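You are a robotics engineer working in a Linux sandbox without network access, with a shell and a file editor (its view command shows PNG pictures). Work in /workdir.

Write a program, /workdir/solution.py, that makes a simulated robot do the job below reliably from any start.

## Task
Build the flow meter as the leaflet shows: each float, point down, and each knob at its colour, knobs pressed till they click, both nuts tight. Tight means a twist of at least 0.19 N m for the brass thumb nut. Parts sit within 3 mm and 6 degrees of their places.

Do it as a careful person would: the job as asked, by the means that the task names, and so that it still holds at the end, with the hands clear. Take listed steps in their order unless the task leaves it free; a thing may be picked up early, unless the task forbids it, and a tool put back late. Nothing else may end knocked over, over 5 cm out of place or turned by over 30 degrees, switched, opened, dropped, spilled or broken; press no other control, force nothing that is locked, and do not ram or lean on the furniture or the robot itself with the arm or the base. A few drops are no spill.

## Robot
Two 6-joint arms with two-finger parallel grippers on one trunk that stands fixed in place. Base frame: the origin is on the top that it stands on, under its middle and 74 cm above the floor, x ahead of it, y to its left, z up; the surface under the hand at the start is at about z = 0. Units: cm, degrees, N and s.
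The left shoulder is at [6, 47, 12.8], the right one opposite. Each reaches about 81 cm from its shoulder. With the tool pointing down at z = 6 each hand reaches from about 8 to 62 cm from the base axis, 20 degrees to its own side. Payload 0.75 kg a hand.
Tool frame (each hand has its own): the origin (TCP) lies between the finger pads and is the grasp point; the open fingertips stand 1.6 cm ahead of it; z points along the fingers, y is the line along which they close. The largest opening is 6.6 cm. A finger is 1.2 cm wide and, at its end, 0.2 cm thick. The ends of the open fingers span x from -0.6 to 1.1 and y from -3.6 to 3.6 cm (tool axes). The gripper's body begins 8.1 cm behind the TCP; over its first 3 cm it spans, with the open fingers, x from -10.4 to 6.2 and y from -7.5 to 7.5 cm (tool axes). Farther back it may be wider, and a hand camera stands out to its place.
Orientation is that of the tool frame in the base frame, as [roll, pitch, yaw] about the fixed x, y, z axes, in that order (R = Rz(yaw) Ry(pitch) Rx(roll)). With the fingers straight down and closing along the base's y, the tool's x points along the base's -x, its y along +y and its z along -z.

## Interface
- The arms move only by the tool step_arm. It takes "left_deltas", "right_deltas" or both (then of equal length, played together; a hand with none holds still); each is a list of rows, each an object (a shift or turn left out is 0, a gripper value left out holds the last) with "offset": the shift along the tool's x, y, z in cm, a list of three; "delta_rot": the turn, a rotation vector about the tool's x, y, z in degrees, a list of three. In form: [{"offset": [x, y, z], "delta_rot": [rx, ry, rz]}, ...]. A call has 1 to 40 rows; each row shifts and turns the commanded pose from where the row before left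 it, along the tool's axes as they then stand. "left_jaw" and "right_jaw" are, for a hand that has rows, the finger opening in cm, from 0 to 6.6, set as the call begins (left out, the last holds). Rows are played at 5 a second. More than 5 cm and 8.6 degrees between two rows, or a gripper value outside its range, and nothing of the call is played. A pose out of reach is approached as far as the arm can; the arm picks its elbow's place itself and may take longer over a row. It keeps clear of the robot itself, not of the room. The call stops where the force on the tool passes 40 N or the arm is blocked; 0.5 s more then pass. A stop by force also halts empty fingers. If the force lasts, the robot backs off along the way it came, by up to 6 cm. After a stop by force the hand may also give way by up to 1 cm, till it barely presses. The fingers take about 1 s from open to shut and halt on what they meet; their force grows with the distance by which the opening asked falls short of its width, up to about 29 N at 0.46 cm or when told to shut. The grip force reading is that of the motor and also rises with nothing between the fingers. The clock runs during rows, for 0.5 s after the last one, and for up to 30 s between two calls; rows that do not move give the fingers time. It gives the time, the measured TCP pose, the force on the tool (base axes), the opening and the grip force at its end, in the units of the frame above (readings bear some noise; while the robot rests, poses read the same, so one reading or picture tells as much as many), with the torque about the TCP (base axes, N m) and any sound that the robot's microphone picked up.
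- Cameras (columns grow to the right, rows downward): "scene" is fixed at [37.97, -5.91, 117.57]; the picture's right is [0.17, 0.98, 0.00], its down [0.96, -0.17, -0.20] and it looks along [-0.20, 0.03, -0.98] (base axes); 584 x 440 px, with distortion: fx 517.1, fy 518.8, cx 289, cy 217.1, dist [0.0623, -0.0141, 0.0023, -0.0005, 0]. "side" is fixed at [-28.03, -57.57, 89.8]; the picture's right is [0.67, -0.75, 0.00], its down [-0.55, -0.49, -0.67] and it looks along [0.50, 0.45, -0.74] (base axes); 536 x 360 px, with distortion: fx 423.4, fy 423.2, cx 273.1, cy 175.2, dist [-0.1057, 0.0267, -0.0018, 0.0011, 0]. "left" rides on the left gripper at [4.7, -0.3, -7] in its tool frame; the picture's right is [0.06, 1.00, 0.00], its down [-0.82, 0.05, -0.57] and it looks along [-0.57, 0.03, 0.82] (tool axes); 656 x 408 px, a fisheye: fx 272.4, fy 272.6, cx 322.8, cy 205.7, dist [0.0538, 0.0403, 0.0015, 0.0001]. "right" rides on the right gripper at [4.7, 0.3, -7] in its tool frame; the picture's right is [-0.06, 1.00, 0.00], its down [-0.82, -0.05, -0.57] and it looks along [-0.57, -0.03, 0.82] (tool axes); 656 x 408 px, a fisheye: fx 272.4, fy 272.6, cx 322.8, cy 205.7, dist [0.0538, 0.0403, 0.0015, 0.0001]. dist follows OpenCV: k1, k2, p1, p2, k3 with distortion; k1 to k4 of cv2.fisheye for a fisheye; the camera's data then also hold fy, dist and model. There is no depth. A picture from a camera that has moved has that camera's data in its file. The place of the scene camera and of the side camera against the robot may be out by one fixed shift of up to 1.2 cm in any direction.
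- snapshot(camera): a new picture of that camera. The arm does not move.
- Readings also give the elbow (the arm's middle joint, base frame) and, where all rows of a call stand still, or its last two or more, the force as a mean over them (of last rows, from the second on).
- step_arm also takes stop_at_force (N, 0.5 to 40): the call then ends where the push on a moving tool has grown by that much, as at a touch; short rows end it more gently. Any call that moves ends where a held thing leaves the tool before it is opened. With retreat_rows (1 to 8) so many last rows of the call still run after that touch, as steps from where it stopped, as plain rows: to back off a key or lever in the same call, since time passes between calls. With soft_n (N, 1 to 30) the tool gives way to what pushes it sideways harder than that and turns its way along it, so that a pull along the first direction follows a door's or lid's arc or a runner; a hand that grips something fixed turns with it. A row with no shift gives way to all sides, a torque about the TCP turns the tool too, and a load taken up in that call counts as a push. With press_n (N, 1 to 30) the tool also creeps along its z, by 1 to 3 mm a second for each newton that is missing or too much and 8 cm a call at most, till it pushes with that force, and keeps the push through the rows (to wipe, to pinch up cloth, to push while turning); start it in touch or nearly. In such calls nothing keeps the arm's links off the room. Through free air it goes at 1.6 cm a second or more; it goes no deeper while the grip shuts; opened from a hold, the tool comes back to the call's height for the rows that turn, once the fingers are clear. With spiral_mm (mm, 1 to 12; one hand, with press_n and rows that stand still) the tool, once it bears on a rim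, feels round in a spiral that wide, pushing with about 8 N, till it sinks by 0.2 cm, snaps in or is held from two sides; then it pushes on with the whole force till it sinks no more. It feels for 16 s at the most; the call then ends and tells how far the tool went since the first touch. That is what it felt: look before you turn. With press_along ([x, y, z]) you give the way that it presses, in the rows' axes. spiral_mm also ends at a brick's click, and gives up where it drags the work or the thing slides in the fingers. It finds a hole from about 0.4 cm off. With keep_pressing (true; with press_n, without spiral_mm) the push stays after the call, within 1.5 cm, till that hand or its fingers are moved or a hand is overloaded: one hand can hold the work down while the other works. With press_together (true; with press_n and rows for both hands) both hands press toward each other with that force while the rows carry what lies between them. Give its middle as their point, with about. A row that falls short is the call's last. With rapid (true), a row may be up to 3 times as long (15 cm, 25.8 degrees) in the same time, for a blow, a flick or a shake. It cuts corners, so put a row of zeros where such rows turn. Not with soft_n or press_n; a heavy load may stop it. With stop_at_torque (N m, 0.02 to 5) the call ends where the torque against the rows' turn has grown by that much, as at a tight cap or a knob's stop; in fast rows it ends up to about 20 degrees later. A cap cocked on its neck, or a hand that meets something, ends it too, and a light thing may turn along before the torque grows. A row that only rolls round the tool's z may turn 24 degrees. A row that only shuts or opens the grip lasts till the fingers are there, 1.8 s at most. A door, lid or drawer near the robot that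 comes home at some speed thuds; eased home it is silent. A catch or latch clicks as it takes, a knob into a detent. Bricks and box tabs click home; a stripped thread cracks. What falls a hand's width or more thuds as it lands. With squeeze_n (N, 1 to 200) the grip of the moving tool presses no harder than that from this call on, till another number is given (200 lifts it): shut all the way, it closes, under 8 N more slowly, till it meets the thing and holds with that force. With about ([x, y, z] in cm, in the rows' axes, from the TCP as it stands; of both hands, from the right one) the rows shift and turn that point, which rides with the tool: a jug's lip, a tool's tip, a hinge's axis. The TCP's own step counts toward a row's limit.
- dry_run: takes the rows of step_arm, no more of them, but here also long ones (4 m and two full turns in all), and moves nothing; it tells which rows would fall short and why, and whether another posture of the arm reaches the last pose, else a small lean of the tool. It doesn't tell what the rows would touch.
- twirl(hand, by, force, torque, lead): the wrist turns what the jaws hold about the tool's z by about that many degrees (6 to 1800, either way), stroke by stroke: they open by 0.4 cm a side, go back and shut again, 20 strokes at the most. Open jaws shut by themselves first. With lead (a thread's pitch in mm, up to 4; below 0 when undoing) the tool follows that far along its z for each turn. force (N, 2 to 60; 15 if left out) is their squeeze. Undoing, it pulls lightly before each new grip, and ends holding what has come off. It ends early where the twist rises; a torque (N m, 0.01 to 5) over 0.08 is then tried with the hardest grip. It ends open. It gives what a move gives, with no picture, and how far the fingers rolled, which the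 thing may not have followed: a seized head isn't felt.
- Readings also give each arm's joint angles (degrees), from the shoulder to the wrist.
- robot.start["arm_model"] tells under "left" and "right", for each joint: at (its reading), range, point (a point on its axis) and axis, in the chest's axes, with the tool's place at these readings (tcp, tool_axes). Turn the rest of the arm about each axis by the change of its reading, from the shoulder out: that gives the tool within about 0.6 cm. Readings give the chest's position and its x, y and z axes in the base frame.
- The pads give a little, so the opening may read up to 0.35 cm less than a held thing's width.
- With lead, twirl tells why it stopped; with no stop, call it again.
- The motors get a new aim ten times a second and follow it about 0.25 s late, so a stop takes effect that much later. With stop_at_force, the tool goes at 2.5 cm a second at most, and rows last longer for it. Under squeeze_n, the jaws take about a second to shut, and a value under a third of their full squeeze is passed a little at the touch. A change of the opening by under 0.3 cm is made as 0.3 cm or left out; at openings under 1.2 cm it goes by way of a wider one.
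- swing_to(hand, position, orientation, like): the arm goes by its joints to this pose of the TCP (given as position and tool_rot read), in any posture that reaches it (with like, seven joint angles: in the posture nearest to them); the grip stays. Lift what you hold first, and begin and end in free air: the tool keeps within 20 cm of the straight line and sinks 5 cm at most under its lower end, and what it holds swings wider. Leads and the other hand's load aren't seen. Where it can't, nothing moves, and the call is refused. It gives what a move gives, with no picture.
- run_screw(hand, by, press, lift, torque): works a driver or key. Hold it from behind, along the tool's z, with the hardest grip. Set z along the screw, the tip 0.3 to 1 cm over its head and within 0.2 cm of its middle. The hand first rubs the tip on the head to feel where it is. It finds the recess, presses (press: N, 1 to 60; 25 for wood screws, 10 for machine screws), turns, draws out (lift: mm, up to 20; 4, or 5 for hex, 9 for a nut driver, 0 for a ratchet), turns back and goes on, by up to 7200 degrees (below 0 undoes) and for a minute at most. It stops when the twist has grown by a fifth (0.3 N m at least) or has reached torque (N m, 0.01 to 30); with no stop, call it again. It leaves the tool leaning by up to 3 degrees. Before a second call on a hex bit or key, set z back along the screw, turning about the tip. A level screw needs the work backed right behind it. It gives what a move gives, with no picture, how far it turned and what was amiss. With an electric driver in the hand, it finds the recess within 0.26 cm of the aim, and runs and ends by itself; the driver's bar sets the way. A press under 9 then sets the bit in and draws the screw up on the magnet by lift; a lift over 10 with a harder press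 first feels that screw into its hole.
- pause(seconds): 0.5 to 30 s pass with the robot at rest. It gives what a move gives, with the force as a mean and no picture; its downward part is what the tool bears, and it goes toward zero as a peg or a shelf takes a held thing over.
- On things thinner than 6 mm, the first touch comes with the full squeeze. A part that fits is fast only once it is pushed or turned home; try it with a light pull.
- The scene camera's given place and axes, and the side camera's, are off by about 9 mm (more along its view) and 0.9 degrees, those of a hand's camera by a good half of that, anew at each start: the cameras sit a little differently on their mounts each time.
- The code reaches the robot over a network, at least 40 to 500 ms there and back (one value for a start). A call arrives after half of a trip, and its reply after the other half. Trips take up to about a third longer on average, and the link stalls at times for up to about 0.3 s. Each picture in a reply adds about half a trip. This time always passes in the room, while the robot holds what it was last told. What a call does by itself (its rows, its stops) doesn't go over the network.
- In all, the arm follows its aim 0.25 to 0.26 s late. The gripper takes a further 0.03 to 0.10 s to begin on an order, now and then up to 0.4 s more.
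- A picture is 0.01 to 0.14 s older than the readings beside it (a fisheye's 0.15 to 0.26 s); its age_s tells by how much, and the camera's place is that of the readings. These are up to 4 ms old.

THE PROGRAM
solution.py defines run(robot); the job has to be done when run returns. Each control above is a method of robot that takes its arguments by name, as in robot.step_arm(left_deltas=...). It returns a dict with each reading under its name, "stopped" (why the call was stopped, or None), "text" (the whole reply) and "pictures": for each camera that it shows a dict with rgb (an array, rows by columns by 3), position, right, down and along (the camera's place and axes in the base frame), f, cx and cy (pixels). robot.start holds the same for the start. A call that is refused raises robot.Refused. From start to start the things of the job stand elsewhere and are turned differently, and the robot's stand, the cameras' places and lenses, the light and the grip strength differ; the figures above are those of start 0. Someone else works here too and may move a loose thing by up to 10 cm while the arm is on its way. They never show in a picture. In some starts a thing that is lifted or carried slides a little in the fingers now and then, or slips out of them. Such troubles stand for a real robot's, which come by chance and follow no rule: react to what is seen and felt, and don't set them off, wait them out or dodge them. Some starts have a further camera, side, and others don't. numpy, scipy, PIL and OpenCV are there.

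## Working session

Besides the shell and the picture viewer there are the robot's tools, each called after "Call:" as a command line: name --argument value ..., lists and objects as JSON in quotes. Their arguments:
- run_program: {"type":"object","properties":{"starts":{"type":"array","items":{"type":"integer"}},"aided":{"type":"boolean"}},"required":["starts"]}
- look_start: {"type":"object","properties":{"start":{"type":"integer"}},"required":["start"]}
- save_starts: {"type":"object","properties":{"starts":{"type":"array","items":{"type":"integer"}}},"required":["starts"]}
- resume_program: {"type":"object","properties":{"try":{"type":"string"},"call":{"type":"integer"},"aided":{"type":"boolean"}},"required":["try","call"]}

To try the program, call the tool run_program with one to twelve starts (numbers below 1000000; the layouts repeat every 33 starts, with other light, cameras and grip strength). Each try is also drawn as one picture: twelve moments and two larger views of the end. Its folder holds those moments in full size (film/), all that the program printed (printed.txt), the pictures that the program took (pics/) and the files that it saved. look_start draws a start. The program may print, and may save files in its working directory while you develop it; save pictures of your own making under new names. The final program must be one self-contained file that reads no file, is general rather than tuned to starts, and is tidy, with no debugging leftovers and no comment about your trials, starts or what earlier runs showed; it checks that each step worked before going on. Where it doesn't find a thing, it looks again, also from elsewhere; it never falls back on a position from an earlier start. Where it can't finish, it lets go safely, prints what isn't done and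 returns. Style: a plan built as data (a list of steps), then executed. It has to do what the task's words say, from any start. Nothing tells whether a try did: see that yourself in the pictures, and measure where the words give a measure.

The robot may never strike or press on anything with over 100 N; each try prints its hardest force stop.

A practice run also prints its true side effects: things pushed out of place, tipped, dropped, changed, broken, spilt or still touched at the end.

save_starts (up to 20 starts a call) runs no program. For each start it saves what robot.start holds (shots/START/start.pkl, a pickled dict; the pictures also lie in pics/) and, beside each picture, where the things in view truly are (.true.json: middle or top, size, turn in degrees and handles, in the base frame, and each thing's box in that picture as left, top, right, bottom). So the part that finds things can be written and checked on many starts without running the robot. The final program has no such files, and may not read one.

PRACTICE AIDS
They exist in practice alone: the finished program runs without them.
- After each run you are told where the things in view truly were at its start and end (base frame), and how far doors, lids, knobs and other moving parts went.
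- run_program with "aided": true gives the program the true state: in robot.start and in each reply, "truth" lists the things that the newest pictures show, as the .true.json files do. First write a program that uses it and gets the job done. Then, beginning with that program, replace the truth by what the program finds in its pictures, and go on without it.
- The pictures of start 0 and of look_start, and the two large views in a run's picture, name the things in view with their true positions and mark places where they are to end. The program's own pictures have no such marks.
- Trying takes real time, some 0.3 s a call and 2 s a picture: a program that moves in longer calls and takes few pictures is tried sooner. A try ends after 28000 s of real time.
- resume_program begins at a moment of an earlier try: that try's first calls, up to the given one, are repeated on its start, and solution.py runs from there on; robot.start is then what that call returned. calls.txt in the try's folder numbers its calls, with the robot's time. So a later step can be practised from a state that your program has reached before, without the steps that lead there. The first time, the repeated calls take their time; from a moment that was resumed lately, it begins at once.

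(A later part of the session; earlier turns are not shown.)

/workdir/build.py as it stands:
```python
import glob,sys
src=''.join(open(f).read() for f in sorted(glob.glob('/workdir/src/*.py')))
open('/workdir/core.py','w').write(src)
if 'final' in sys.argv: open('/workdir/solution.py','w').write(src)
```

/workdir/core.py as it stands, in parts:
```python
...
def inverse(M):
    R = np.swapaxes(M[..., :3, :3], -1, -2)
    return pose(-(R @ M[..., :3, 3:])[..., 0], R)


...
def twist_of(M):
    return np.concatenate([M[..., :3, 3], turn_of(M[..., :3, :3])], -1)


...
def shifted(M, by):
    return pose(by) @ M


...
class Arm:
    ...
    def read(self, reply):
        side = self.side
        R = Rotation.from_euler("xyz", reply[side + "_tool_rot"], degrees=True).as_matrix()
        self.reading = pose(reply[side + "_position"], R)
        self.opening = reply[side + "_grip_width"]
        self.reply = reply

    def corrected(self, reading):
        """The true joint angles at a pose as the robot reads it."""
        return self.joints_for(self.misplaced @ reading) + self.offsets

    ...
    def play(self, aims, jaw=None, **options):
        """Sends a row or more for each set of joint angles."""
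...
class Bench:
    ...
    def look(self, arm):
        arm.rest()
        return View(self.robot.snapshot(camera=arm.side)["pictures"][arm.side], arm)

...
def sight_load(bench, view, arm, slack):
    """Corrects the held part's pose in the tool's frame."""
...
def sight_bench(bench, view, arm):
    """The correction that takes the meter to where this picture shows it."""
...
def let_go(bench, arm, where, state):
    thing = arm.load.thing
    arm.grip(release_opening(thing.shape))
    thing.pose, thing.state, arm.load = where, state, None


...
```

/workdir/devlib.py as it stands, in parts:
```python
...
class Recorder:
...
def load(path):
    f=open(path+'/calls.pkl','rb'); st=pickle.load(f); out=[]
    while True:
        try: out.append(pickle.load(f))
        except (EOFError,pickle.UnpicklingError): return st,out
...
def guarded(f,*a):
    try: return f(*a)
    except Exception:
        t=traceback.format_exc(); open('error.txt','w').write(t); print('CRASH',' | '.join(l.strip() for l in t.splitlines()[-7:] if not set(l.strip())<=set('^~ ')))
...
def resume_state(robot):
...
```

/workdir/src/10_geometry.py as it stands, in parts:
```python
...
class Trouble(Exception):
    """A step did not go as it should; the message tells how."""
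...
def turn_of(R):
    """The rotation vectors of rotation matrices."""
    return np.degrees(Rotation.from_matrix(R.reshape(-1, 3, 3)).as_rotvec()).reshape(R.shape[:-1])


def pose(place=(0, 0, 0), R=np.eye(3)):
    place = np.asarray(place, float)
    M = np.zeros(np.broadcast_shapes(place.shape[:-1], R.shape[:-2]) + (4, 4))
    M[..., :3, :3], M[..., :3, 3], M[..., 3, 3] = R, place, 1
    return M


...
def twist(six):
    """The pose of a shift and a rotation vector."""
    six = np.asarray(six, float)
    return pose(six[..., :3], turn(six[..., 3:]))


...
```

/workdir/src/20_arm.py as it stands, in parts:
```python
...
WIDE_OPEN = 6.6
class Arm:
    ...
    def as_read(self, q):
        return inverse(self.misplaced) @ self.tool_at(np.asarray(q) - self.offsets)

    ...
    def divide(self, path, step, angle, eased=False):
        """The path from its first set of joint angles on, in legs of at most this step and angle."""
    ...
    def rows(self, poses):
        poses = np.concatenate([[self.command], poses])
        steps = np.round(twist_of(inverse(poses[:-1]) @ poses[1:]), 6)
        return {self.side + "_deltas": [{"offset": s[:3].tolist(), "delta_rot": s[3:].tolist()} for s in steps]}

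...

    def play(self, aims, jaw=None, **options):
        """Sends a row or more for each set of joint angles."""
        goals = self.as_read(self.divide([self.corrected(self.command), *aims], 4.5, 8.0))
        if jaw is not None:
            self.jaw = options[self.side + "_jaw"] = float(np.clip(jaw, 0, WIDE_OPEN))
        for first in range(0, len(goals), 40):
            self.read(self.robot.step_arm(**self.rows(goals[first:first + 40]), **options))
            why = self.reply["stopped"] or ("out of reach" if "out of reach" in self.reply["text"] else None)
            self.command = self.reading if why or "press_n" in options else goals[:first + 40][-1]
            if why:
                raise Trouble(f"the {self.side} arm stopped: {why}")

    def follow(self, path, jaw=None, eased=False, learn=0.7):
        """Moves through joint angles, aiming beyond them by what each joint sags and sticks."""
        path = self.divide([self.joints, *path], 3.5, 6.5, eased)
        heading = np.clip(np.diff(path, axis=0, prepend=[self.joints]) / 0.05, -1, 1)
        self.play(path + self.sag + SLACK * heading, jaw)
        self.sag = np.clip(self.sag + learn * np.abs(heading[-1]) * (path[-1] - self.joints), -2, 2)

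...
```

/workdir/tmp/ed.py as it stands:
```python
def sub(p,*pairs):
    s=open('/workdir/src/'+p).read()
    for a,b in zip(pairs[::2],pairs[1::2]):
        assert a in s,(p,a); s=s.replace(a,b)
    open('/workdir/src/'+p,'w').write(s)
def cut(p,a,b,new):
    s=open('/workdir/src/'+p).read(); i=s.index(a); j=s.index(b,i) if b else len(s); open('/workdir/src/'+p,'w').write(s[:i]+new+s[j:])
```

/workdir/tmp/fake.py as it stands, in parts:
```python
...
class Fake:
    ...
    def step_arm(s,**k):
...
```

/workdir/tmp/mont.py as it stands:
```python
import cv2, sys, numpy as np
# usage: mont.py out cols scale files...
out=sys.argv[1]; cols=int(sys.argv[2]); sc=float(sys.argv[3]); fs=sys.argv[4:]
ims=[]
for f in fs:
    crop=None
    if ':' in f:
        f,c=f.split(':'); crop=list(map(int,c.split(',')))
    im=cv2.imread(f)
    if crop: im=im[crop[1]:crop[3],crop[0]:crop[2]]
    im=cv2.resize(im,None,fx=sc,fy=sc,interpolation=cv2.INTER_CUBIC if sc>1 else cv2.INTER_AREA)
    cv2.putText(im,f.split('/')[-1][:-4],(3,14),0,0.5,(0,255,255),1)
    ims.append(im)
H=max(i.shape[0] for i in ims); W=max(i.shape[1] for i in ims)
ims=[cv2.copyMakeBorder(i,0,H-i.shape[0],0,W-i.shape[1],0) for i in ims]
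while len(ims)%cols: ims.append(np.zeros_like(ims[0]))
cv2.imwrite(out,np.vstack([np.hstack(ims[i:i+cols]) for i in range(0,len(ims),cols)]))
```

Call:
run_program --starts '[0]'

```text
start 0: the program ran to its end; ended at 277 s after 153 calls; force stops 0; side effects: none; picture: runs/013_start0/film.png
truly, at the start (base frame, cm): flow tube middle [42.6, 31.1, 5.1], turned -87.0 degrees; red float middle [37.0, 25.4, 2.6], turned -87.0 degrees; outlet stopper middle [44.4, -9.7, 2.3], turned -124.0 degrees; flow tube middle [42.8, 25.6, 5.1], turned -87.0 degrees; yellow float middle [29.6, 16.3, 1.1], turned 28.0 degrees; outlet stopper middle [38.6, 0.1, 2.3], turned 101.0 degrees; flow tube middle [43.1, 20.1, 5.1], turned -87.0 degrees; blue float middle [28.8, 37.0, 1.1], turned -122.0 degrees; outlet stopper middle [23.2, -2.4, 2.3], turned 104.0 degrees; spacer sleeve middle [41.0, -19.9, 4.9], turned -109.0 degrees; spacer sleeve middle [35.4, -36.6, 4.9], turned -109.0 degrees; backing plate middle [41.8, -29.5, 5.3], turned -109.0 degrees; head bar middle [9.6, -15.2, 0.8], turned 134.0 degrees; red valve knob middle [10.0, 13.8, 0.9], turned 45.0 degrees; yellow valve knob middle [37.6, 42.5, 0.9], turned -62.0 degrees; blue valve knob middle [20.6, 31.7, 0.9], turned 165.0 degrees
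truly, at the end (base frame, cm): flow tube middle [42.6, 31.1, 5.1], turned -87.0 degrees; red float middle [37.0, 25.4, 2.6], turned -87.0 degrees; outlet stopper middle [44.4, -9.7, 2.3], turned -124.0 degrees; flow tube middle [42.8, 25.6, 5.1], turned -87.0 degrees; yellow float middle [29.6, 16.3, 1.1], turned 28.0 degrees; outlet stopper middle [38.6, 0.1, 2.3], turned 101.0 degrees; flow tube middle [43.1, 20.1, 5.1], turned -87.0 degrees; blue float middle [28.8, 37.0, 1.1], turned -122.0 degrees; outlet stopper middle [23.2, -2.4, 2.3], turned 104.0 degrees; spacer sleeve middle [41.0, -19.9, 4.9], turned -109.0 degrees; spacer sleeve middle [35.4, -36.6, 4.9], turned -109.0 degrees; backing plate middle [41.8, -29.5, 5.3], turned -109.0 degrees; head bar middle [9.6, -15.2, 0.8], turned 134.0 degrees; red valve knob middle [27.8, 4.4, 4.4], turned 37.0 degrees; yellow valve knob middle [27.8, 0.0, 3.9], turned -136.0 degrees; blue valve knob middle [20.6, 31.7, 0.9], turned 165.0 degrees
, 25.96]
right_tool_rot: [178.7, -0.1, 169.6]
right_contact_force: [0.8, -0.5, 0.8]
right_mean force: [0.62, 0.1, 0.09]
right_wrist_torque: [-0.03, 0.02, 0.02]
right_grip_width: 6.6
right_gripper_force: 0.1
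right_joint angles: [-11.4, -22.7, 0.0, 106.7, 1.3, 96.3, -0.9]
right_elbow: [-0.0, -45.79, 42.8]
left joints allow a turn about the tool's z of: [140.0, -200.0]
chest position: [-0.0, -0.01, 12.81]
chest axes: [[1.0, 0.0, 0.0002], [0.0, 1.0, 0.0], [-0.0002, 0.0, 1.0]]
  load 0.47/18 [ 0.08  0.    0.04  0.01  0.56 -0.  ]
  meter 0.88/148 [ 0.06 -0.05  0.01  0.07  0.03 -0.03]
[ 0.37  0.03  0.57  0.51 -1.28  0.  ]
[state call 125 t 234]
yellow knob left
  yellow knob 0.90/39 [ 0.07 -0.04 -0.02  0.01 -0.04  0.  ]
  yellow knob 0.78/34 [ 0.11 -0.02  0.02 -0.01 -0.    0.  ]
  grip off [-0.01 -0.02  0.1   0.17 -0.38 -0.18]
  width 1.88 force 29.4
  load 0.61/24 [-0.02  0.01  0.01 -0.01 -0.11  0.  ]
  meter 0.82/126 [ 0.02 -0.02  0.02  0.03  0.07 -0.07]
  load 0.62/24 [ 0.03  0.01 -0.03 -0.01  0.02 -0.  ]
  meter 0.80/116 [ 0.04 -0.05 -0.01  0.01  0.05 -0.02]
  lined up [ 0.02  0.03  1.48  0.05 -0.33 -0.02]
[-0.    0.02  1.45  0.05 -0.23 -0.01] F [0.2, -1.9, 1.2] w 1.88  
[state call 143 t 264]
[ 0.04 -0.    0.25 -0.15 -0.02 -0.03] F [0.8, -0.6, 4.1] w 1.88  
5 [ 0.05 -0.    0.24 -0.15 -0.02 -0.03] F [0.4, -0.7, 7.7] w 1.88  
12 [ 0.06  0.    0.23 -0.06 -0.23 -0.04] F [-2.5, 3.3, 12.2] w 1.88  
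22 [ 0.07  0.01  0.21  0.13 -0.53 -0.06] F [-2.8, 4.8, 24.0] w 1.88  
time_s: 271.0
left_position: [28.13, 0.69, 4.93]
left_tool_rot: [-178.1, -1.5, 88.2]
left_contact_force: [-2.8, 4.8, 24.0]
left_mean force: [-1.78, 3.29, 19.55]
left_wrist_torque: [0.26, 0.11, -0.05]
left_grip_width: 1.88
left_gripper_force: 28.4
left_joint angles: [64.1, 38.0, 0.0, 67.2, 1.0, 77.0, -28.0]
left_elbow: [16.11, 26.2, 32.8]
right_position: [29.28, -51.24, 26.02]
right_tool_rot: [178.7, 0.0, 169.6]
right_contact_force: [0.2, 0.2, 0.7]
right_mean force: [0.4, -0.1, -0.04]
right_wrist_torque: [0.02, -0.01, -0.03]
right_grip_width: 6.6
right_gripper_force: 0.1
right_joint angles: [-11.4, -22.8, 0.0, 106.7, 1.3, 96.3, -1.0]
right_elbow: [-0.0, -45.79, 42.8]
left joints allow a turn about the tool's z of: [140.0, -200.0]
chest position: [-0.0, -0.01, 12.81]
chest axes: [[1.0, 0.0, 0.0002], [0.0, 1.0, 0.0], [-0.0002, 0.0, 1.0]]
  load 0.72/29 [-0.01  0.01  0.    0.01 -0.1   0.  ]
  meter 0.79/109 [ 0.05 -0.05  0.01  0.03  0.05 -0.05]
[ 0.11  0.03  0.2   0.12 -0.63 -0.06]
[state call 153 t 276]
```

```bash
cd /workdir; head -24 runs/013_start0/printed.txt | cut -c1-220; cat > tmp/c.py <<'E'
from dv import *
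st,calls=load('runs/'+sys.argv[1]); a=int(sys.argv[2]); b=int(sys.argv[3]); 
for i,(n,kw,r) in enumerate(calls):
    if a<=i+1<=b:
        h='left' if 'left_deltas' in kw or kw.get('hand')=='left' else 'right' if 'right_deltas' in kw or kw.get('hand')=='right' else None
        if isinstance(r,str) or not h: print(i+1,n,r if isinstance(r,str) else ''); continue
        extra=[l for l in r['text'].splitlines() if not l.startswith(('left','right','chest','time_s'))]
        print(i+1,n,len(kw.get(h+'_deltas',[])),{k:v for k,v in kw.items() if 'deltas' not in k},r.get('time_s'),r.get(h+'_position'),r.get(h+'_contact_force'),r.get(h+'_grip_width'),*extra)
E
python3 tmp/c.py 013_start0 104 153 | cut -c1-220; ls runs/013_start0/pics | tail -12
```

```text
[('meter', [32.7, -0.0, 7.6]), ('nut', [32.4, -49.5, 0.7]), ('nut', [22.0, -52.2, 0.7])] 22
[state call 90 t 179]
red knob left
  red knob 0.90/40 [ 0.07  0.01 -0.02 -0.01 -0.03  0.  ]
  red knob 0.81/36 [ 0.11 -0.01  0.02 -0.01  0.   -0.  ]
  grip off [ 0.01 -0.09 -0.12 -0.33  0.44  0.05]
  width 1.9 force 29.5
  load 0.58/23 [ 0.02  0.02  0.13 -0.02 -0.25 -0.01]
  meter 0.92/159 [ 0.02 -0.05  0.01  0.04  0.09 -0.06]
  load 0.61/25 [-0.01  0.01  0.03  0.01 -0.34 -0.  ]
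  meter 0.89/154 [ 0.04 -0.07  0.01  0.02  0.04 -0.07]
  lined up [-0.08 -0.04  1.39 -0.21  0.26  0.08]
[-0.09 -0.03  1.38 -0.21  0.27  0.08] F [-0.6, -2.2, 1.1] w 1.9  
[state call 115 t 222]
[ 0.07  0.06  1.03  0.06 -0.35  0.15] F [-0.7, 0.8, 11.6] w 1.9  
5 [ 0.07  0.05  1.02  0.06 -0.25  0.15] F [-1.4, 3.0, 6.5] w 1.9  
12 [ 0.08  0.04  1.01  0.25 -0.56  0.13] F [0.5, 0.8, 14.2] w 1.9  
22 [ 0.36  0.04  0.58  0.51 -1.28  0.  ] F [-1.8, 3.5, 19.1] w 1.89  
time_s: 228.6
left_position: [28.11, 5.13, 5.57]
left_tool_rot: [-178.5, -0.8, 88.1]
left_contact_force: [-1.8, 3.5, 19.1]
left_mean force: [-1.69, 2.43, 17.85]
left_wrist_torque: [0.21, 0.11, 0.0]
104 step_arm 3 {} 210.3 [28.07, 5.43, 7.01] [1.0, -2.4, 0.9] 1.9
105 pause 
106 snapshot 
107 step_arm 2 {} 212.8 [28.12, 5.63, 6.47] [-1.1, 3.8, 0.1] 1.9
108 step_arm 3 {} 214.1 [27.96, 5.42, 6.47] [-0.1, -0.4, 2.2] 1.9
109 step_arm 3 {} 215.3 [28.18, 5.3, 6.59] [0.0, -0.8, 1.7] 1.9
110 step_arm 3 {} 216.6 [28.18, 5.34, 6.58] [1.1, -2.2, 1.7] 1.9
111 step_arm 3 {} 217.9 [28.21, 5.45, 6.37] [-1.2, 1.1, 1.3] 1.9
112 step_arm 3 {} 219.1 [27.9, 5.37, 6.25] [1.4, -3.6, 2.1] 1.9
113 step_arm 3 {} 220.4 [28.05, 5.5, 6.41] [0.1, -1.1, 1.9] 1.9
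114 pause 
115 snapshot 
116 step_arm 6 {} 223.6 [28.14, 5.38, 6.04] [-0.7, 0.8, 11.6] 1.9
117 step_arm 5 {'press_n': 5} 225.3 [28.13, 5.37, 6.03] [-1.4, 3.0, 6.5] 1.9
118 step_arm 5 {'press_n': 12} 227.0 [28.12, 5.38, 6.01] [0.5, 0.8, 14.2] 1.9
119 step_arm 5 {'press_n': 22} 228.6 [28.11, 5.13, 5.57] [-1.8, 3.5, 19.1] 1.89
120 pause 
121 snapshot 
122 step_arm 1 {'left_jaw': 2.7} 231.2 [28.03, 5.39, 4.07] [0.2, -0.2, 1.8] 2.69
123 step_arm 4 {} 232.6 [27.7, 6.1, 4.31] [0.0, -0.2, -3.5] 2.69
124 pause 
125 snapshot 
126 step_arm 31 {'left_jaw': 3.4} 241.4 [37.97, 42.48, 6.99] [4.8, -1.4, -0.7] 3.39
127 pause 
128 snapshot 
129 step_arm 5 {} 244.5 [37.93, 42.57, 3.43] [1.2, -0.5, 2.2] 3.39
130 step_arm 4 {} 245.9 [37.8, 42.49, 2.09] [0.0, -1.3, 1.4] 3.39
131 pause 
132 snapshot 
133 step_arm 1 {'left_jaw': 0.0} 248.6 [37.77, 42.56, 2.0] [-0.3, 0.0, 3.1] 1.88
134 step_arm 7 {} 250.7 [37.45, 42.6, 6.84] [0.2, -0.2, -3.4] 1.88
135 step_arm 29 {} 257.3 [28.05, 1.1, 8.53] [0.4, -1.7, 2.2] 1.88
136 pause 
137 snapshot 
138 step_arm 4 {} 260.2 [28.1, 0.82, 7.0] [0.7, -1.1, 1.7] 1.88
139 pause 
140 snapshot 
141 step_arm 2 {} 262.8 [28.15, 0.73, 6.21] [0.6, -1.2, 2.1] 1.88
142 pause 
143 snapshot 
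144 step_arm 6 {} 266.1 [28.13, 0.7, 4.98] [0.8, -0.6, 4.1] 1.88
145 step_arm 5 {'press_n': 5} 267.7 [28.13, 0.69, 4.97] [0.4, -0.7, 7.7] 1.88
146 step_arm 5 {'press_n': 12} 269.4 [28.13, 0.69, 4.96] [-2.5, 3.3, 12.2] 1.88
147 step_arm 5 {'press_n': 22} 271.0 [28.13, 0.69, 4.93] [-2.8, 4.8, 24.0] 1.88
148 pause 
149 snapshot 
150 step_arm 1 {'left_jaw': 2.7} 273.6 [28.22, 0.67, 4.05] [-0.6, 1.6, 15.7] 2.71
151 step_arm 4 {} 275.0 [28.07, 0.9, 5.85] [-0.2, 0.4, -3.9] 2.68
152 pause 
153 snapshot 
159_left.json
159_left.png
165_left.json
165_left.png
168_left.json
168_left.png
171_left.json
171_left.png
178_left.json
178_left.png
182_left.json
182_left.png
```

```bash
cd /workdir; python3 - <<'E'
import sys; sys.path.insert(0,'tmp')
from dv import *
st,calls=load('runs/013_start0')
for i in (113,114,116,117,118,119,120,122,123,124,144,145,146,147,148,150,151,152):
    n,kw,r=calls[i-1]; M=pose()
    for x in kw.get('left_deltas',[]): M=M@twist(np.r_[x['offset'],x['delta_rot']])
    R=Rotation.from_euler('xyz',r['left_tool_rot'],degrees=True).as_matrix()
    print(i,n,'rows',R@M[:3,3],r['left_position'],r['left_contact_force'],r.get('left_mean force'),r['left_joint angles'])
print(calls[146][2].keys())
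E
python3 tmp/mont.py tmp/a.png 3 1.6 $(for n in 154 159 165 178 182; do ls runs/013_start0/pics/${n}_left.png 2>/dev/null | sed 's/$/:180,130,480,400/'; done); ls runs/013_start0/pics/*.png | tail -14 | xargs -n1 basename | tr '\n' ' '
```

```text
113 step_arm rows [0.11 0.04 0.13] [28.05, 5.5, 6.41] [0.1, -1.1, 1.9] None [61.7, 28.9, 0.0, 80.2, 0.9, 74.0, -30.5]
114 pause rows [0. 0. 0.] [28.06, 5.51, 6.4] [-0.6, -2.2, 1.1] [-0.27, -1.1, 0.79] [61.6, 28.9, 0.0, 80.2, 0.9, 74.0, -30.5]
116 step_arm rows [-0.17 -0.15 -1.11] [28.14, 5.38, 6.04] [-0.7, 0.8, 11.6] None [61.6, 29.1, 0.0, 80.6, 0.9, 72.8, -30.5]
117 step_arm rows [0. 0. 0.] [28.13, 5.37, 6.03] [-1.4, 3.0, 6.5] [-1.09, 2.1, 6.78] [61.6, 29.1, 0.0, 80.6, 0.9, 72.8, -30.5]
118 step_arm rows [0. 0. 0.] [28.12, 5.38, 6.01] [0.5, 0.8, 14.2] [-0.39, 1.05, 12.63] [61.6, 28.9, 0.0, 81.0, 0.9, 72.3, -30.5]
119 step_arm rows [0. 0. 0.] [28.11, 5.13, 5.57] [-1.8, 3.5, 19.1] [-1.69, 2.43, 17.85] [61.8, 29.1, 0.0, 81.6, 1.0, 70.8, -30.5]
120 pause rows [0. 0. 0.] [28.1, 5.12, 5.56] [-1.8, 3.6, 20.8] [-2.28, 3.25, 19.87] [61.8, 29.1, 0.0, 81.6, 1.0, 70.8, -30.5]
122 step_arm rows [0. 0. 0.] [28.03, 5.39, 4.07] [0.2, -0.2, 1.8] [-0.06, -0.27, 6.33] [61.8, 30.3, 0.0, 82.6, 0.7, 69.5, -30.5]
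123 step_arm rows [-0.09  0.01  1.85] [27.7, 6.1, 4.31] [0.0, -0.2, -3.5] None [61.9, 30.3, 0.0, 82.3, 0.4, 72.3, -30.5]
124 pause rows [0. 0. 0.] [27.71, 6.07, 4.36] [0.3, -0.5, -3.0] [0.35, -0.33, -3.03] [61.9, 30.2, 0.0, 82.2, 0.4, 72.3, -30.5]
144 step_arm rows [ 0.02  0.05 -1.24] [28.13, 0.7, 4.98] [0.8, -0.6, 4.1] None [64.1, 38.4, 0.0, 66.4, 1.0, 78.0, -28.0]
145 step_arm rows [0. 0. 0.] [28.13, 0.69, 4.97] [0.4, -0.7, 7.7] [0.47, -0.97, 6.92] [64.1, 38.4, 0.0, 66.4, 1.0, 77.9, -28.0]
146 step_arm rows [0. 0. 0.] [28.13, 0.69, 4.96] [-2.5, 3.3, 12.2] [-0.19, 0.45, 11.8] [64.1, 38.3, 0.0, 66.6, 1.0, 77.7, -28.0]
147 step_arm rows [0. 0. 0.] [28.13, 0.69, 4.93] [-2.8, 4.8, 24.0] [-1.78, 3.29, 19.55] [64.1, 38.0, 0.0, 67.2, 1.0, 77.0, -28.0]
148 pause rows [0. 0. 0.] [28.14, 0.66, 4.93] [-2.5, 4.9, 23.4] [-2.81, 4.78, 22.99] [64.1, 38.0, 0.0, 67.3, 1.0, 77.0, -28.0]
150 step_arm rows [0. 0. 0.] [28.22, 0.67, 4.05] [-0.6, 1.6, 15.7] [-0.57, 1.97, 16.34] [64.0, 38.8, 0.0, 67.6, 0.8, 76.1, -28.0]
151 step_arm rows [ 0.23 -0.49  4.88] [28.07, 0.9, 5.85] [-0.2, 0.4, -3.9] None [64.1, 38.1, 0.0, 65.3, 0.9, 80.3, -28.0]
152 pause rows [0. 0. 0.] [28.09, 0.88, 6.06] [2.4, -1.9, -1.4] [0.55, -0.36, -2.64] [64.1, 37.9, 0.0, 65.3, 0.9, 80.3, -28.0]
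dict_keys(['stopped', 'text', 'time_s', 'left_position', 'left_tool_rot', 'left_contact_force', 'left_mean force', 'left_wrist_torque', 'left_grip_width', 'left_gripper_force', 'left_joint angles', 'left_elbow', 'right_position', 'right_tool_rot', 'right_contact_force', 'right_mean force', 'right_wrist_torque', 'right_grip_width', 'right_gripper_force', 'right_joint angles', 'right_elbow', "left joints allow a turn about the tool's z of", 'chest position', 'chest axes', 'pictures'])
116_left.png 120_left.png 126_left.png 130_left.png 140_left.png 147_left.png 151_left.png 155_left.png 159_left.png 165_left.png 168_left.png 171_left.png 178_left.png 182_left.png 
```

```bash
cd /workdir; cat > tmp/cc.py <<'E'
from dv import *
st,calls=load('runs/'+sys.argv[1]); h=sys.argv[2]; a,b=int(sys.argv[3]),int(sys.argv[4])
P=lambda r:pose(r[h+'_position'],Rotation.from_euler('xyz',r[h+'_tool_rot'],degrees=True).as_matrix())
C=P(st)
for i,(n,kw,r) in enumerate(calls):
    if n!='step_arm' or h+'_deltas' not in kw or isinstance(r,str): continue
    for x in kw[h+'_deltas']: C=C@twist(np.r_[x['offset'],x['delta_rot']])
    if a<=i+1<=b: print(i+1,{k:v for k,v in kw.items() if 'deltas' not in k},'at',P(r)[:3,3],'cmd-at',C[:3,3]-P(r)[:3,3],turn_of(C[:3,:3]@P(r)[:3,:3].T),'F',r[h+'_contact_force'],r[h+'_wrist_torque'])
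E
python3 tmp/cc.py 013_start0 left 88 153
```

```text
91 {'left_jaw': 3.4} at [10.22 14.51  7.19] cmd-at [-0.44  0.12 -0.3 ] [ 0.74  0.66 -0.13] F [0.7, -0.7, 2.0] [0.07, -0.05, 0.0]
94 {} at [10.55 14.44  3.72] cmd-at [-0.16  0.34 -0.4 ] [0.96 0.48 0.15] F [-0.1, -1.3, 2.9] [0.06, -0.03, 0.01]
95 {} at [10.63 14.61  2.28] cmd-at [-0.22  0.33 -0.53] [1.17 0.78 0.21] F [-0.3, -1.1, 2.1] [0.05, 0.0, 0.02]
98 {'left_jaw': 0.0} at [10.65 14.74  2.1 ] cmd-at [-0.24  0.2  -0.35] [0.78 0.68 0.21] F [-0.8, -0.4, 2.6] [-0.06, -0.06, 0.02]
99 {} at [10.6  15.1   6.82] cmd-at [-0.24 -0.49  0.62] [-0.88  0.48 -0.05] F [-0.1, 1.5, -2.9] [-0.01, 0.03, -0.05]
100 {} at [27.78  5.52  8.36] cmd-at [ 0.2  -0.23  0.01] [-0.12 -0.09 -0.14] F [-3.9, 7.1, -1.5] [-0.04, -0.08, 0.08]
103 {} at [28.04  5.09  7.32] cmd-at [-0.11  0.21 -0.47] [ 0.75 -0.06 -0.15] F [-0.4, 0.1, 1.4] [0.07, 0.08, 0.04]
104 {} at [28.07  5.43  7.01] cmd-at [ 0.04  0.2  -0.24] [ 0.67 -0.    0.02] F [1.0, -2.4, 0.9] [-0.04, 0.03, 0.09]
107 {} at [28.12  5.63  6.47] cmd-at [-0.27 -0.15 -0.32] [ 0.19  0.2  -0.28] F [-1.1, 3.8, 0.1] [-0.05, 0.02, -0.1]
108 {} at [27.96  5.42  6.47] cmd-at [ 0.14  0.07 -0.33] [0.35 0.14 0.07] F [-0.1, -0.4, 2.2] [0.02, 0.04, 0.09]
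109 {} at [28.18  5.3   6.59] cmd-at [-0.01  0.2  -0.45] [0.78 0.21 0.07] F [0.0, -0.8, 1.7] [0.09, 0.04, 0.08]
110 {} at [28.18  5.34  6.58] cmd-at [-0.07  0.24 -0.52] [ 0.85  0.26 -0.25] F [1.1, -2.2, 1.7] [0.04, 0.05, 0.06]
111 {} at [28.21  5.45  6.37] cmd-at [-0.16  0.19 -0.38] [ 0.5   0.41 -0.21] F [-1.2, 1.1, 1.3] [0.03, 0.06, 0.04]
112 {} at [27.9   5.37  6.25] cmd-at [ 0.08  0.26 -0.2 ] [ 0.43  0.12 -0.06] F [1.4, -3.6, 2.1] [0.04, 0.04, 0.09]
113 {} at [28.05  5.5   6.41] cmd-at [ 0.04  0.16 -0.24] [ 0.23 -0.   -0.19] F [0.1, -1.1, 1.9] [0.06, 0.07, 0.07]
116 {} at [28.14  5.38  6.04] cmd-at [-0.22  0.15 -0.98] [ 0.66  0.21 -0.28] F [-0.7, 0.8, 11.6] [0.14, 0.13, -0.03]
117 {'press_n': 5} at [28.13  5.37  6.03] cmd-at [-0.21  0.16 -0.97] [ 0.56  0.21 -0.27] F [-1.4, 3.0, 6.5] [-0.05, -0.02, 0.02]
118 {'press_n': 12} at [28.12  5.38  6.01] cmd-at [-0.2   0.15 -0.95] [ 0.87  0.4  -0.27] F [0.5, 0.8, 14.2] [0.18, 0.15, -0.02]
119 {'press_n': 22} at [28.11  5.13  5.57] cmd-at [-0.19  0.4  -0.51] [ 1.58  0.67 -0.16] F [-1.8, 3.5, 19.1] [0.21, 0.11, 0.0]
122 {'left_jaw': 2.7} at [28.03  5.39  4.07] cmd-at [-0.11  0.14  0.99] [ 0.67  0.41 -0.07] F [0.2, -0.2, 1.8] [-0.01, 0.03, -0.04]
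123 {} at [27.7   6.1   4.31] cmd-at [ 0.11 -0.5   2.6 ] [-1.28 -0.52 -0.14] F [0.0, -0.2, -3.5] [-0.01, -0.06, -0.03]
126 {'left_jaw': 3.4} at [37.97 42.48  6.99] cmd-at [0.09 0.34 1.97] [ 0.99 -0.59  0.52] F [4.8, -1.4, -0.7] [0.08, 0.08, -0.05]
129 {} at [37.93 42.57  3.43] cmd-at [-0.05  0.41  1.49] [1.15 0.59 0.43] F [1.2, -0.5, 2.2] [-0.05, 0.04, -0.06]
130 {} at [37.8  42.49  2.09] cmd-at [-0.06  0.42  1.42] [1.25 0.13 0.26] F [0.0, -1.3, 1.4] [0.02, -0.04, -0.03]
133 {'left_jaw': 0.0} at [37.77 42.56  2.  ] cmd-at [-0.03  0.35  1.51] [1.31 0.01 0.15] F [-0.3, 0.0, 3.1] [0.01, 0.04, 0.01]
134 {} at [37.45 42.6   6.84] cmd-at [0.51 0.16 2.43] [ 1.06 -1.65 -0.13] F [0.2, -0.2, -3.4] [-0.05, -0.01, 0.0]
135 {} at [28.05  1.1   8.53] cmd-at [-0.25 -0.06  0.97] [ 0.46  0.28 -0.57] F [0.4, -1.7, 2.2] [0.08, 0.08, 0.04]
138 {} at [28.1   0.82  7.  ] cmd-at [-0.14  0.05  0.97] [ 0.76  0.45 -0.18] F [0.7, -1.1, 1.7] [0.08, -0.03, 0.0]
141 {} at [28.15  0.73  6.21] cmd-at [-0.19  0.06  0.94] [ 1.02  0.46 -0.11] F [0.6, -1.2, 2.1] [0.05, 0.0, 0.02]
144 {} at [28.13  0.7   4.98] cmd-at [-0.16  0.15  0.93] [ 0.99  0.4  -0.06] F [0.8, -0.6, 4.1] [0.05, 0.05, -0.04]
145 {'press_n': 5} at [28.13  0.69  4.97] cmd-at [-0.16  0.16  0.94] [ 0.99  0.4  -0.06] F [0.4, -0.7, 7.7] [0.1, 0.04, -0.03]
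146 {'press_n': 12} at [28.13  0.69  4.96] cmd-at [-0.16  0.16  0.95] [ 1.2   0.49 -0.06] F [-2.5, 3.3, 12.2] [0.01, -0.02, -0.01]
147 {'press_n': 22} at [28.13  0.69  4.93] cmd-at [-0.16  0.16  0.98] [ 1.5   0.68 -0.05] F [-2.8, 4.8, 24.0] [0.26, 0.11, -0.05]
150 {'left_jaw': 2.7} at [28.22  0.67  4.05] cmd-at [-0.25  0.18  1.86] [ 1.31  0.79 -0.05] F [-0.6, 1.6, 15.7] [0.08, 0.29, -0.06]
151 {} at [28.07  0.9   5.85] cmd-at [ 0.14 -0.55  4.95] [-1.4  -0.64 -0.05] F [-0.2, 0.4, -3.9] [-0.04, -0.01, -0.06]
```

```bash
cd /workdir; python3 tmp/mont.py tmp/a.png 3 1.7 $(for n in 130 140 147 155 178 182; do echo runs/013_start0/pics/${n}_left.png:190,110,470,340; done)
```

```text
(no output)
```

View /workdir/tmp/a.png

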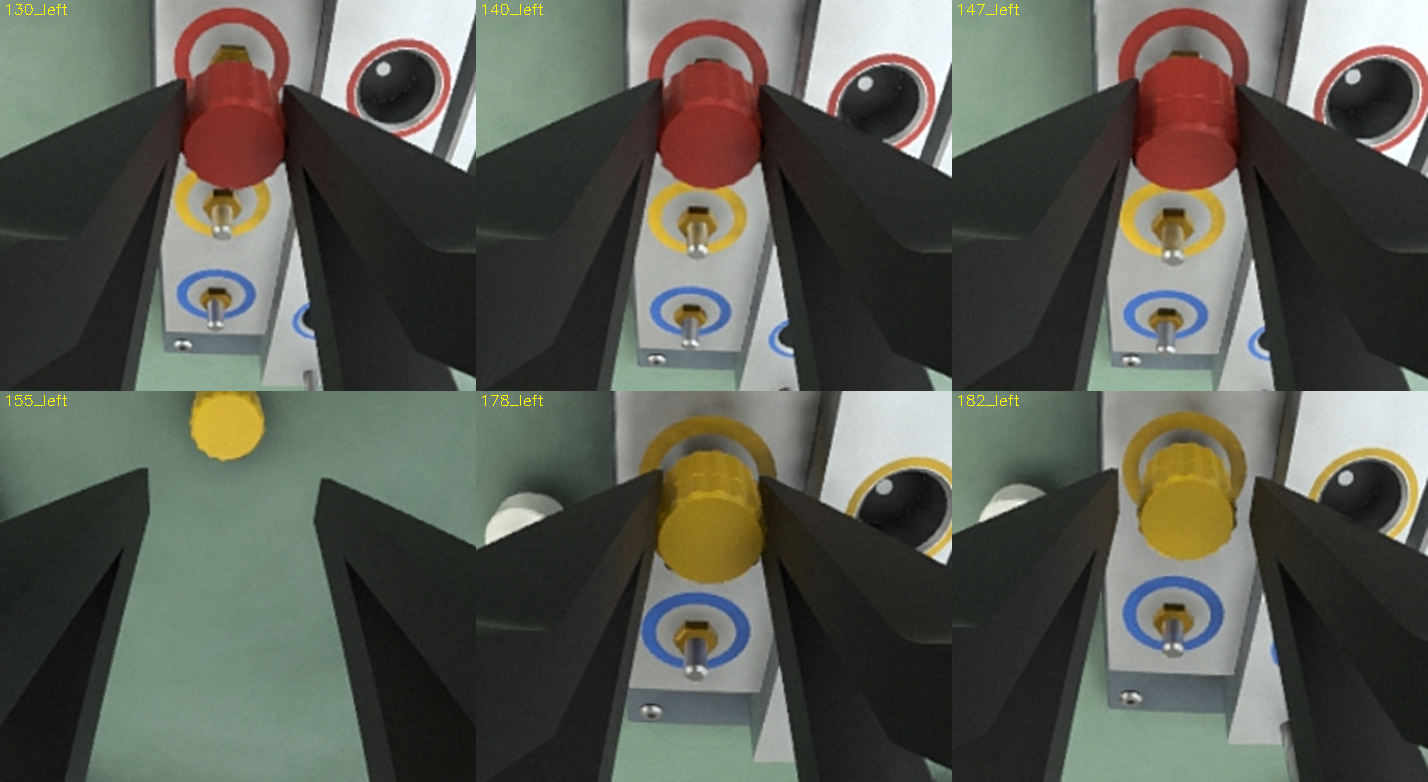

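```bash
cd /workdir; cat > tmp/head.py <<'E'
import sys,pickle; sys.path.insert(0,'/workdir')
from core import *
from devlib import *
np.set_printoptions(precision=2,suppress=True,linewidth=200)
def F(arm):
    r=arm.reply; ex=[l for l in r['text'].splitlines() if not l.startswith(('left','right','chest','time_s'))]
    return f"t {r['time_s']} F {r[arm.side+'_contact_force']} w {arm.opening} {ex or ''}"
def resync(arm,up=0):
    p=shifted(arm.reading,up*Z)
    r=arm.robot.swing_to(hand=arm.side,position=p[:3,3].tolist(),orientation=Rotation.from_matrix(p[:3,:3]).as_euler('xyz',degrees=True).tolist(),like=arm.reply[arm.side+'_joint angles'])
    arm.read(r); arm.command=p; print('resync',arm.reading[:3,3]-p[:3,3],F(arm))
def run(robot): guarded(main,Recorder(robot))
E
cat tmp/head.py - > solution.py <<'E'
def main(robot):
    b,(seat,side)=resume_state(robot); arm=b.arms[side=='right']
    rel=lambda: twist_of(inverse(seat)@arm.pose@arm.load.pose)
    print(rel(),F(arm))
    arm.play([arm.corrected(arm.command)]*2,press_n=15,spiral_mm=3); print(rel(),F(arm),arm.reply.keys()-robot.start.keys())
    for n in (25,30):
        arm.play([arm.corrected(arm.command)]*4,press_n=n); print(n,rel(),F(arm))
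    v=b.look(arm); sight_load(b,v,arm,1); sight_bench(b,v,arm); print(rel())
    c=arm.command
    for k in range(3):
        arm.play([arm.corrected(shifted(arm.command,-.4*Z))]); print('deeper',rel(),F(arm))
    arm.play([arm.corrected(arm.command)]*4,press_n=2); print(rel(),F(arm))
    let_go(b,arm,seat,'placed'); print(F(arm)); arm.play([arm.corrected(shifted(arm.command,4*Z))]); print(arm.reading[:3,3]-arm.command[:3,3]); resync(arm,1); arm.play([arm.corrected(shifted(arm.command,-1*Z))]); print(arm.reading[:3,3]-arm.command[:3,3]); b.look(arm)
E
```

```text
(no output)
```

Call:
resume_program --try "013_start0" --call 115

```text
start 0: the program ran to its end; ended at 228 s after 1 calls; force stops 0; side effects: fm knob red is still touched; picture: runs/014_start0/film.png
truly, at the start (base frame, cm): flow tube middle [42.6, 31.1, 5.1], turned -87.0 degrees; red float middle [37.0, 25.4, 2.6], turned -87.0 degrees; outlet stopper middle [44.4, -9.7, 2.3], turned -124.0 degrees; flow tube middle [42.8, 25.6, 5.1], turned -87.0 degrees; yellow float middle [29.6, 16.3, 1.1], turned 28.0 degrees; outlet stopper middle [38.6, 0.1, 2.3], turned 101.0 degrees; flow tube middle [43.1, 20.1, 5.1], turned -87.0 degrees; blue float middle [28.8, 37.0, 1.1], turned -122.0 degrees; outlet stopper middle [23.2, -2.4, 2.3], turned 104.0 degrees; spacer sleeve middle [41.0, -19.9, 4.9], turned -109.0 degrees; spacer sleeve middle [35.4, -36.6, 4.9], turned -109.0 degrees; backing plate middle [41.8, -29.5, 5.3], turned -109.0 degrees; head bar middle [9.6, -15.2, 0.8], turned 134.0 degrees; red valve knob middle [10.0, 13.8, 0.9], turned 45.0 degrees; yellow valve knob middle [37.6, 42.5, 0.9], turned -62.0 degrees; blue valve knob middle [20.6, 31.7, 0.9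], turned 165.0 degrees
truly, at the end (base frame, cm): flow tube middle [42.6, 31.1, 5.1], turned -87.0 degrees; red float middle [37.0, 25.4, 2.6], turned -87.0 degrees; outlet stopper middle [44.4, -9.7, 2.3], turned -124.0 degrees; flow tube middle [42.8, 25.6, 5.1], turned -87.0 degrees; yellow float middle [29.6, 16.3, 1.1], turned 28.0 degrees; outlet stopper middle [38.6, 0.1, 2.3], turned 101.0 degrees; flow tube middle [43.1, 20.1, 5.1], turned -87.0 degrees; blue float middle [28.8, 37.0, 1.1], turned -122.0 degrees; outlet stopper middle [23.2, -2.4, 2.3], turned 104.0 degrees; spacer sleeve middle [41.0, -19.9, 4.9], turned -109.0 degrees; spacer sleeve middle [35.4, -36.6, 4.9], turned -109.0 degrees; backing plate middle [41.8, -29.5, 5.3], turned -109.0 degrees; head bar middle [9.6, -15.2, 0.8], turned 134.0 degrees; red valve knob middle [27.8, 4.6, 3.9], turned 33.0 degrees; yellow valve knob middle [37.6, 42.5, 0.9], turned -62.0 degrees; blue valve knob middle [20.6, 31.7, 0.9], turned 165.0 degrees
resumed (np.float64(0.25), '/workdir/runs/013_start0/state_221.5.pkl')
[-0.12 -0.04  1.38 -0.21  0.27  0.08] t 221.7 F [-0.1, -0.4, 1.3] w 1.9 ['taken']
CRASH File "solution.py", line 17, in main | arm.play([arm.corrected(arm.command)]*2,press_n=15,spiral_mm=3); print(rel(),F(arm),arm.reply.keys()-robot.start.keys()) | File "/workdir/core.py", line 228, in play | raise Trouble(f"the {self.side} arm stopped: {why}") | core.Trouble: the left arm stopped: stopped in row 2 (left hand): it sank and bears again, or is held from two sides; the commanded pose is now the measured one
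```

```bash
cd /workdir; python3 tmp/c.py 014_start0 1 3 | cut -c1-600; python3 - <<'E'
import sys; sys.path.insert(0,'/workdir/tmp')
from ed import *
cut('20_arm.py','    def play(','    def follow','''    def play(self, aims, jaw=None, **options):
        """Sends a row or more for each set of joint angles. Only a call with options may end early."""
        goals = self.as_read(self.divide([self.corrected(self.command), *aims], 4.5, 8.0))
        settings = dict(options)
        if jaw is not None:
            self.jaw = settings[self.side + "_jaw"] = float(np.clip(jaw, 0, WIDE_OPEN))
        for first in range(0, len(goals), 40):
            self.read(self.robot.step_arm(**self.rows(goals[first:first + 40]), **settings))
            why = self.reply["stopped"] or ("out of reach" if "out of reach" in self.reply["text"] else None)
            self.command = self.reading if why else goals[:first + 40][-1]
            if why and options:
                return why
            if why:
                raise Trouble(f"the {self.side} arm stopped: {why}")
        return None

''')
E
python3 build.py
```

```text
1 step_arm 2 {'press_n': 15, 'spiral_mm': 3} 228.2 [28.08, 5.41, 5.25] [0.3, 1.3, 1.9] 1.9 the left tool went since the first touch: [-0.05, 0.02, -0.77] stopped in row 2 (left hand): it sank and bears again, or is held from two sides; the commanded pose is now the measured one
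```

Call:
resume_program --try "013_start0" --call 115

```text
start 0: the program ran to its end; ended at 242 s after 15 calls; force stops 0; side effects: fm knob red is still touched; picture: runs/015_start0/film.png
truly, at the start (base frame, cm): flow tube middle [42.6, 31.1, 5.1], turned -87.0 degrees; red float middle [37.0, 25.4, 2.6], turned -87.0 degrees; outlet stopper middle [44.4, -9.7, 2.3], turned -124.0 degrees; flow tube middle [42.8, 25.6, 5.1], turned -87.0 degrees; yellow float middle [29.6, 16.3, 1.1], turned 28.0 degrees; outlet stopper middle [38.6, 0.1, 2.3], turned 101.0 degrees; flow tube middle [43.1, 20.1, 5.1], turned -87.0 degrees; blue float middle [28.8, 37.0, 1.1], turned -122.0 degrees; outlet stopper middle [23.2, -2.4, 2.3], turned 104.0 degrees; spacer sleeve middle [41.0, -19.9, 4.9], turned -109.0 degrees; spacer sleeve middle [35.4, -36.6, 4.9], turned -109.0 degrees; backing plate middle [41.8, -29.5, 5.3], turned -109.0 degrees; head bar middle [9.6, -15.2, 0.8], turned 134.0 degrees; red valve knob middle [10.0, 13.8, 0.9], turned 45.0 degrees; yellow valve knob middle [37.6, 42.5, 0.9], turned -62.0 degrees; blue valve knob middle [20.6, 31.7, 0.9], turned 165.0 degrees
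truly, at the end (base frame, cm): flow tube middle [42.6, 31.1, 5.1], turned -87.0 degrees; red float middle [37.0, 25.4, 2.6], turned -87.0 degrees; outlet stopper middle [44.4, -9.7, 2.3], turned -124.0 degrees; flow tube middle [42.8, 25.6, 5.1], turned -87.0 degrees; yellow float middle [29.6, 16.3, 1.1], turned 28.0 degrees; outlet stopper middle [38.6, 0.1, 2.3], turned 101.0 degrees; flow tube middle [43.1, 20.1, 5.1], turned -87.0 degrees; blue float middle [28.8, 37.0, 1.1], turned -122.0 degrees; outlet stopper middle [23.2, -2.4, 2.3], turned 104.0 degrees; spacer sleeve middle [41.0, -19.9, 4.9], turned -109.0 degrees; spacer sleeve middle [35.4, -36.6, 4.9], turned -109.0 degrees; backing plate middle [41.8, -29.5, 5.3], turned -109.0 degrees; head bar middle [9.6, -15.2, 0.8], turned 134.0 degrees; red valve knob middle [27.8, 4.6, 3.8], turned 40.0 degrees; yellow valve knob middle [37.6, 42.5, 0.9], turned -62.0 degrees; blue valve knob middle [20.6, 31.7, 0.9], turned 165.0 degrees
resumed (np.float64(0.26000000000000156), '/workdir/runs/013_start0/state_221.5.pkl')
[-0.12 -0.03  1.37 -0.21  0.27  0.08] t 221.7 F [0.3, -1.3, 1.2] w 1.9 ['taken']
[ 0.08  0.02  0.24  0.23 -1.05 -0.3 ] t 228.2 F [-1.4, 0.9, 3.1] w 1.9 ['the left tool went since the first touch: [-0.05, 0.02, -0.77]', 'stopped in row 2 (left hand): it sank and bears again, or is held from two sides; the commanded pose is now the measured one'] {'stopped in row 2 (left hand)', "left joints allow a turn about the tool's z of", 'the left tool went since the first touch', 'left_mean force', 'right_mean force'}
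25 [ 0.12  0.01  0.15  0.69 -1.87 -0.43] t 229.6 F [-3.6, 7.6, 22.2] w 1.91 
30 [ 0.5   0.05 -0.6   1.15 -2.6  -0.57] t 231.1 F [-4.2, 7.0, 23.7] w 1.89 
  load 0.28/10 [-0.15 -0.   -0.2  -0.01 -0.14  0.  ]
  meter 0.87/150 [ 0.03 -0.04  0.02  0.08  0.01 -0.07]
[ 0.58  0.03 -0.71  1.24 -2.71 -0.68]
deeper [ 0.64  0.02 -0.89  1.14 -2.7  -0.68] t 233.5 F [-3.7, 6.3, 27.0] w 1.87 ['heard: snap']
deeper [ 0.65  0.02 -0.89  1.23 -2.81 -0.68] t 234.4 F [-3.8, 8.6, 33.2] w 1.86 
deeper [ 0.65  0.02 -0.89  1.23 -2.91 -0.68] t 235.2 F [-6.9, 9.8, 38.4] w 1.86 
[ 0.65  0.02 -0.9   0.95 -2.39 -0.67] t 236.7 F [-1.0, -1.2, -0.6] w 1.86 
t 237.8 F [-0.3, -0.2, 3.5] w 2.66 
[-0.32  0.21 -1.53]
resync [-0.18  0.29 -0.87] t 239.5 F [-1.3, 2.5, -0.2] w 2.66 
[-0.01  0.11 -0.31]
```

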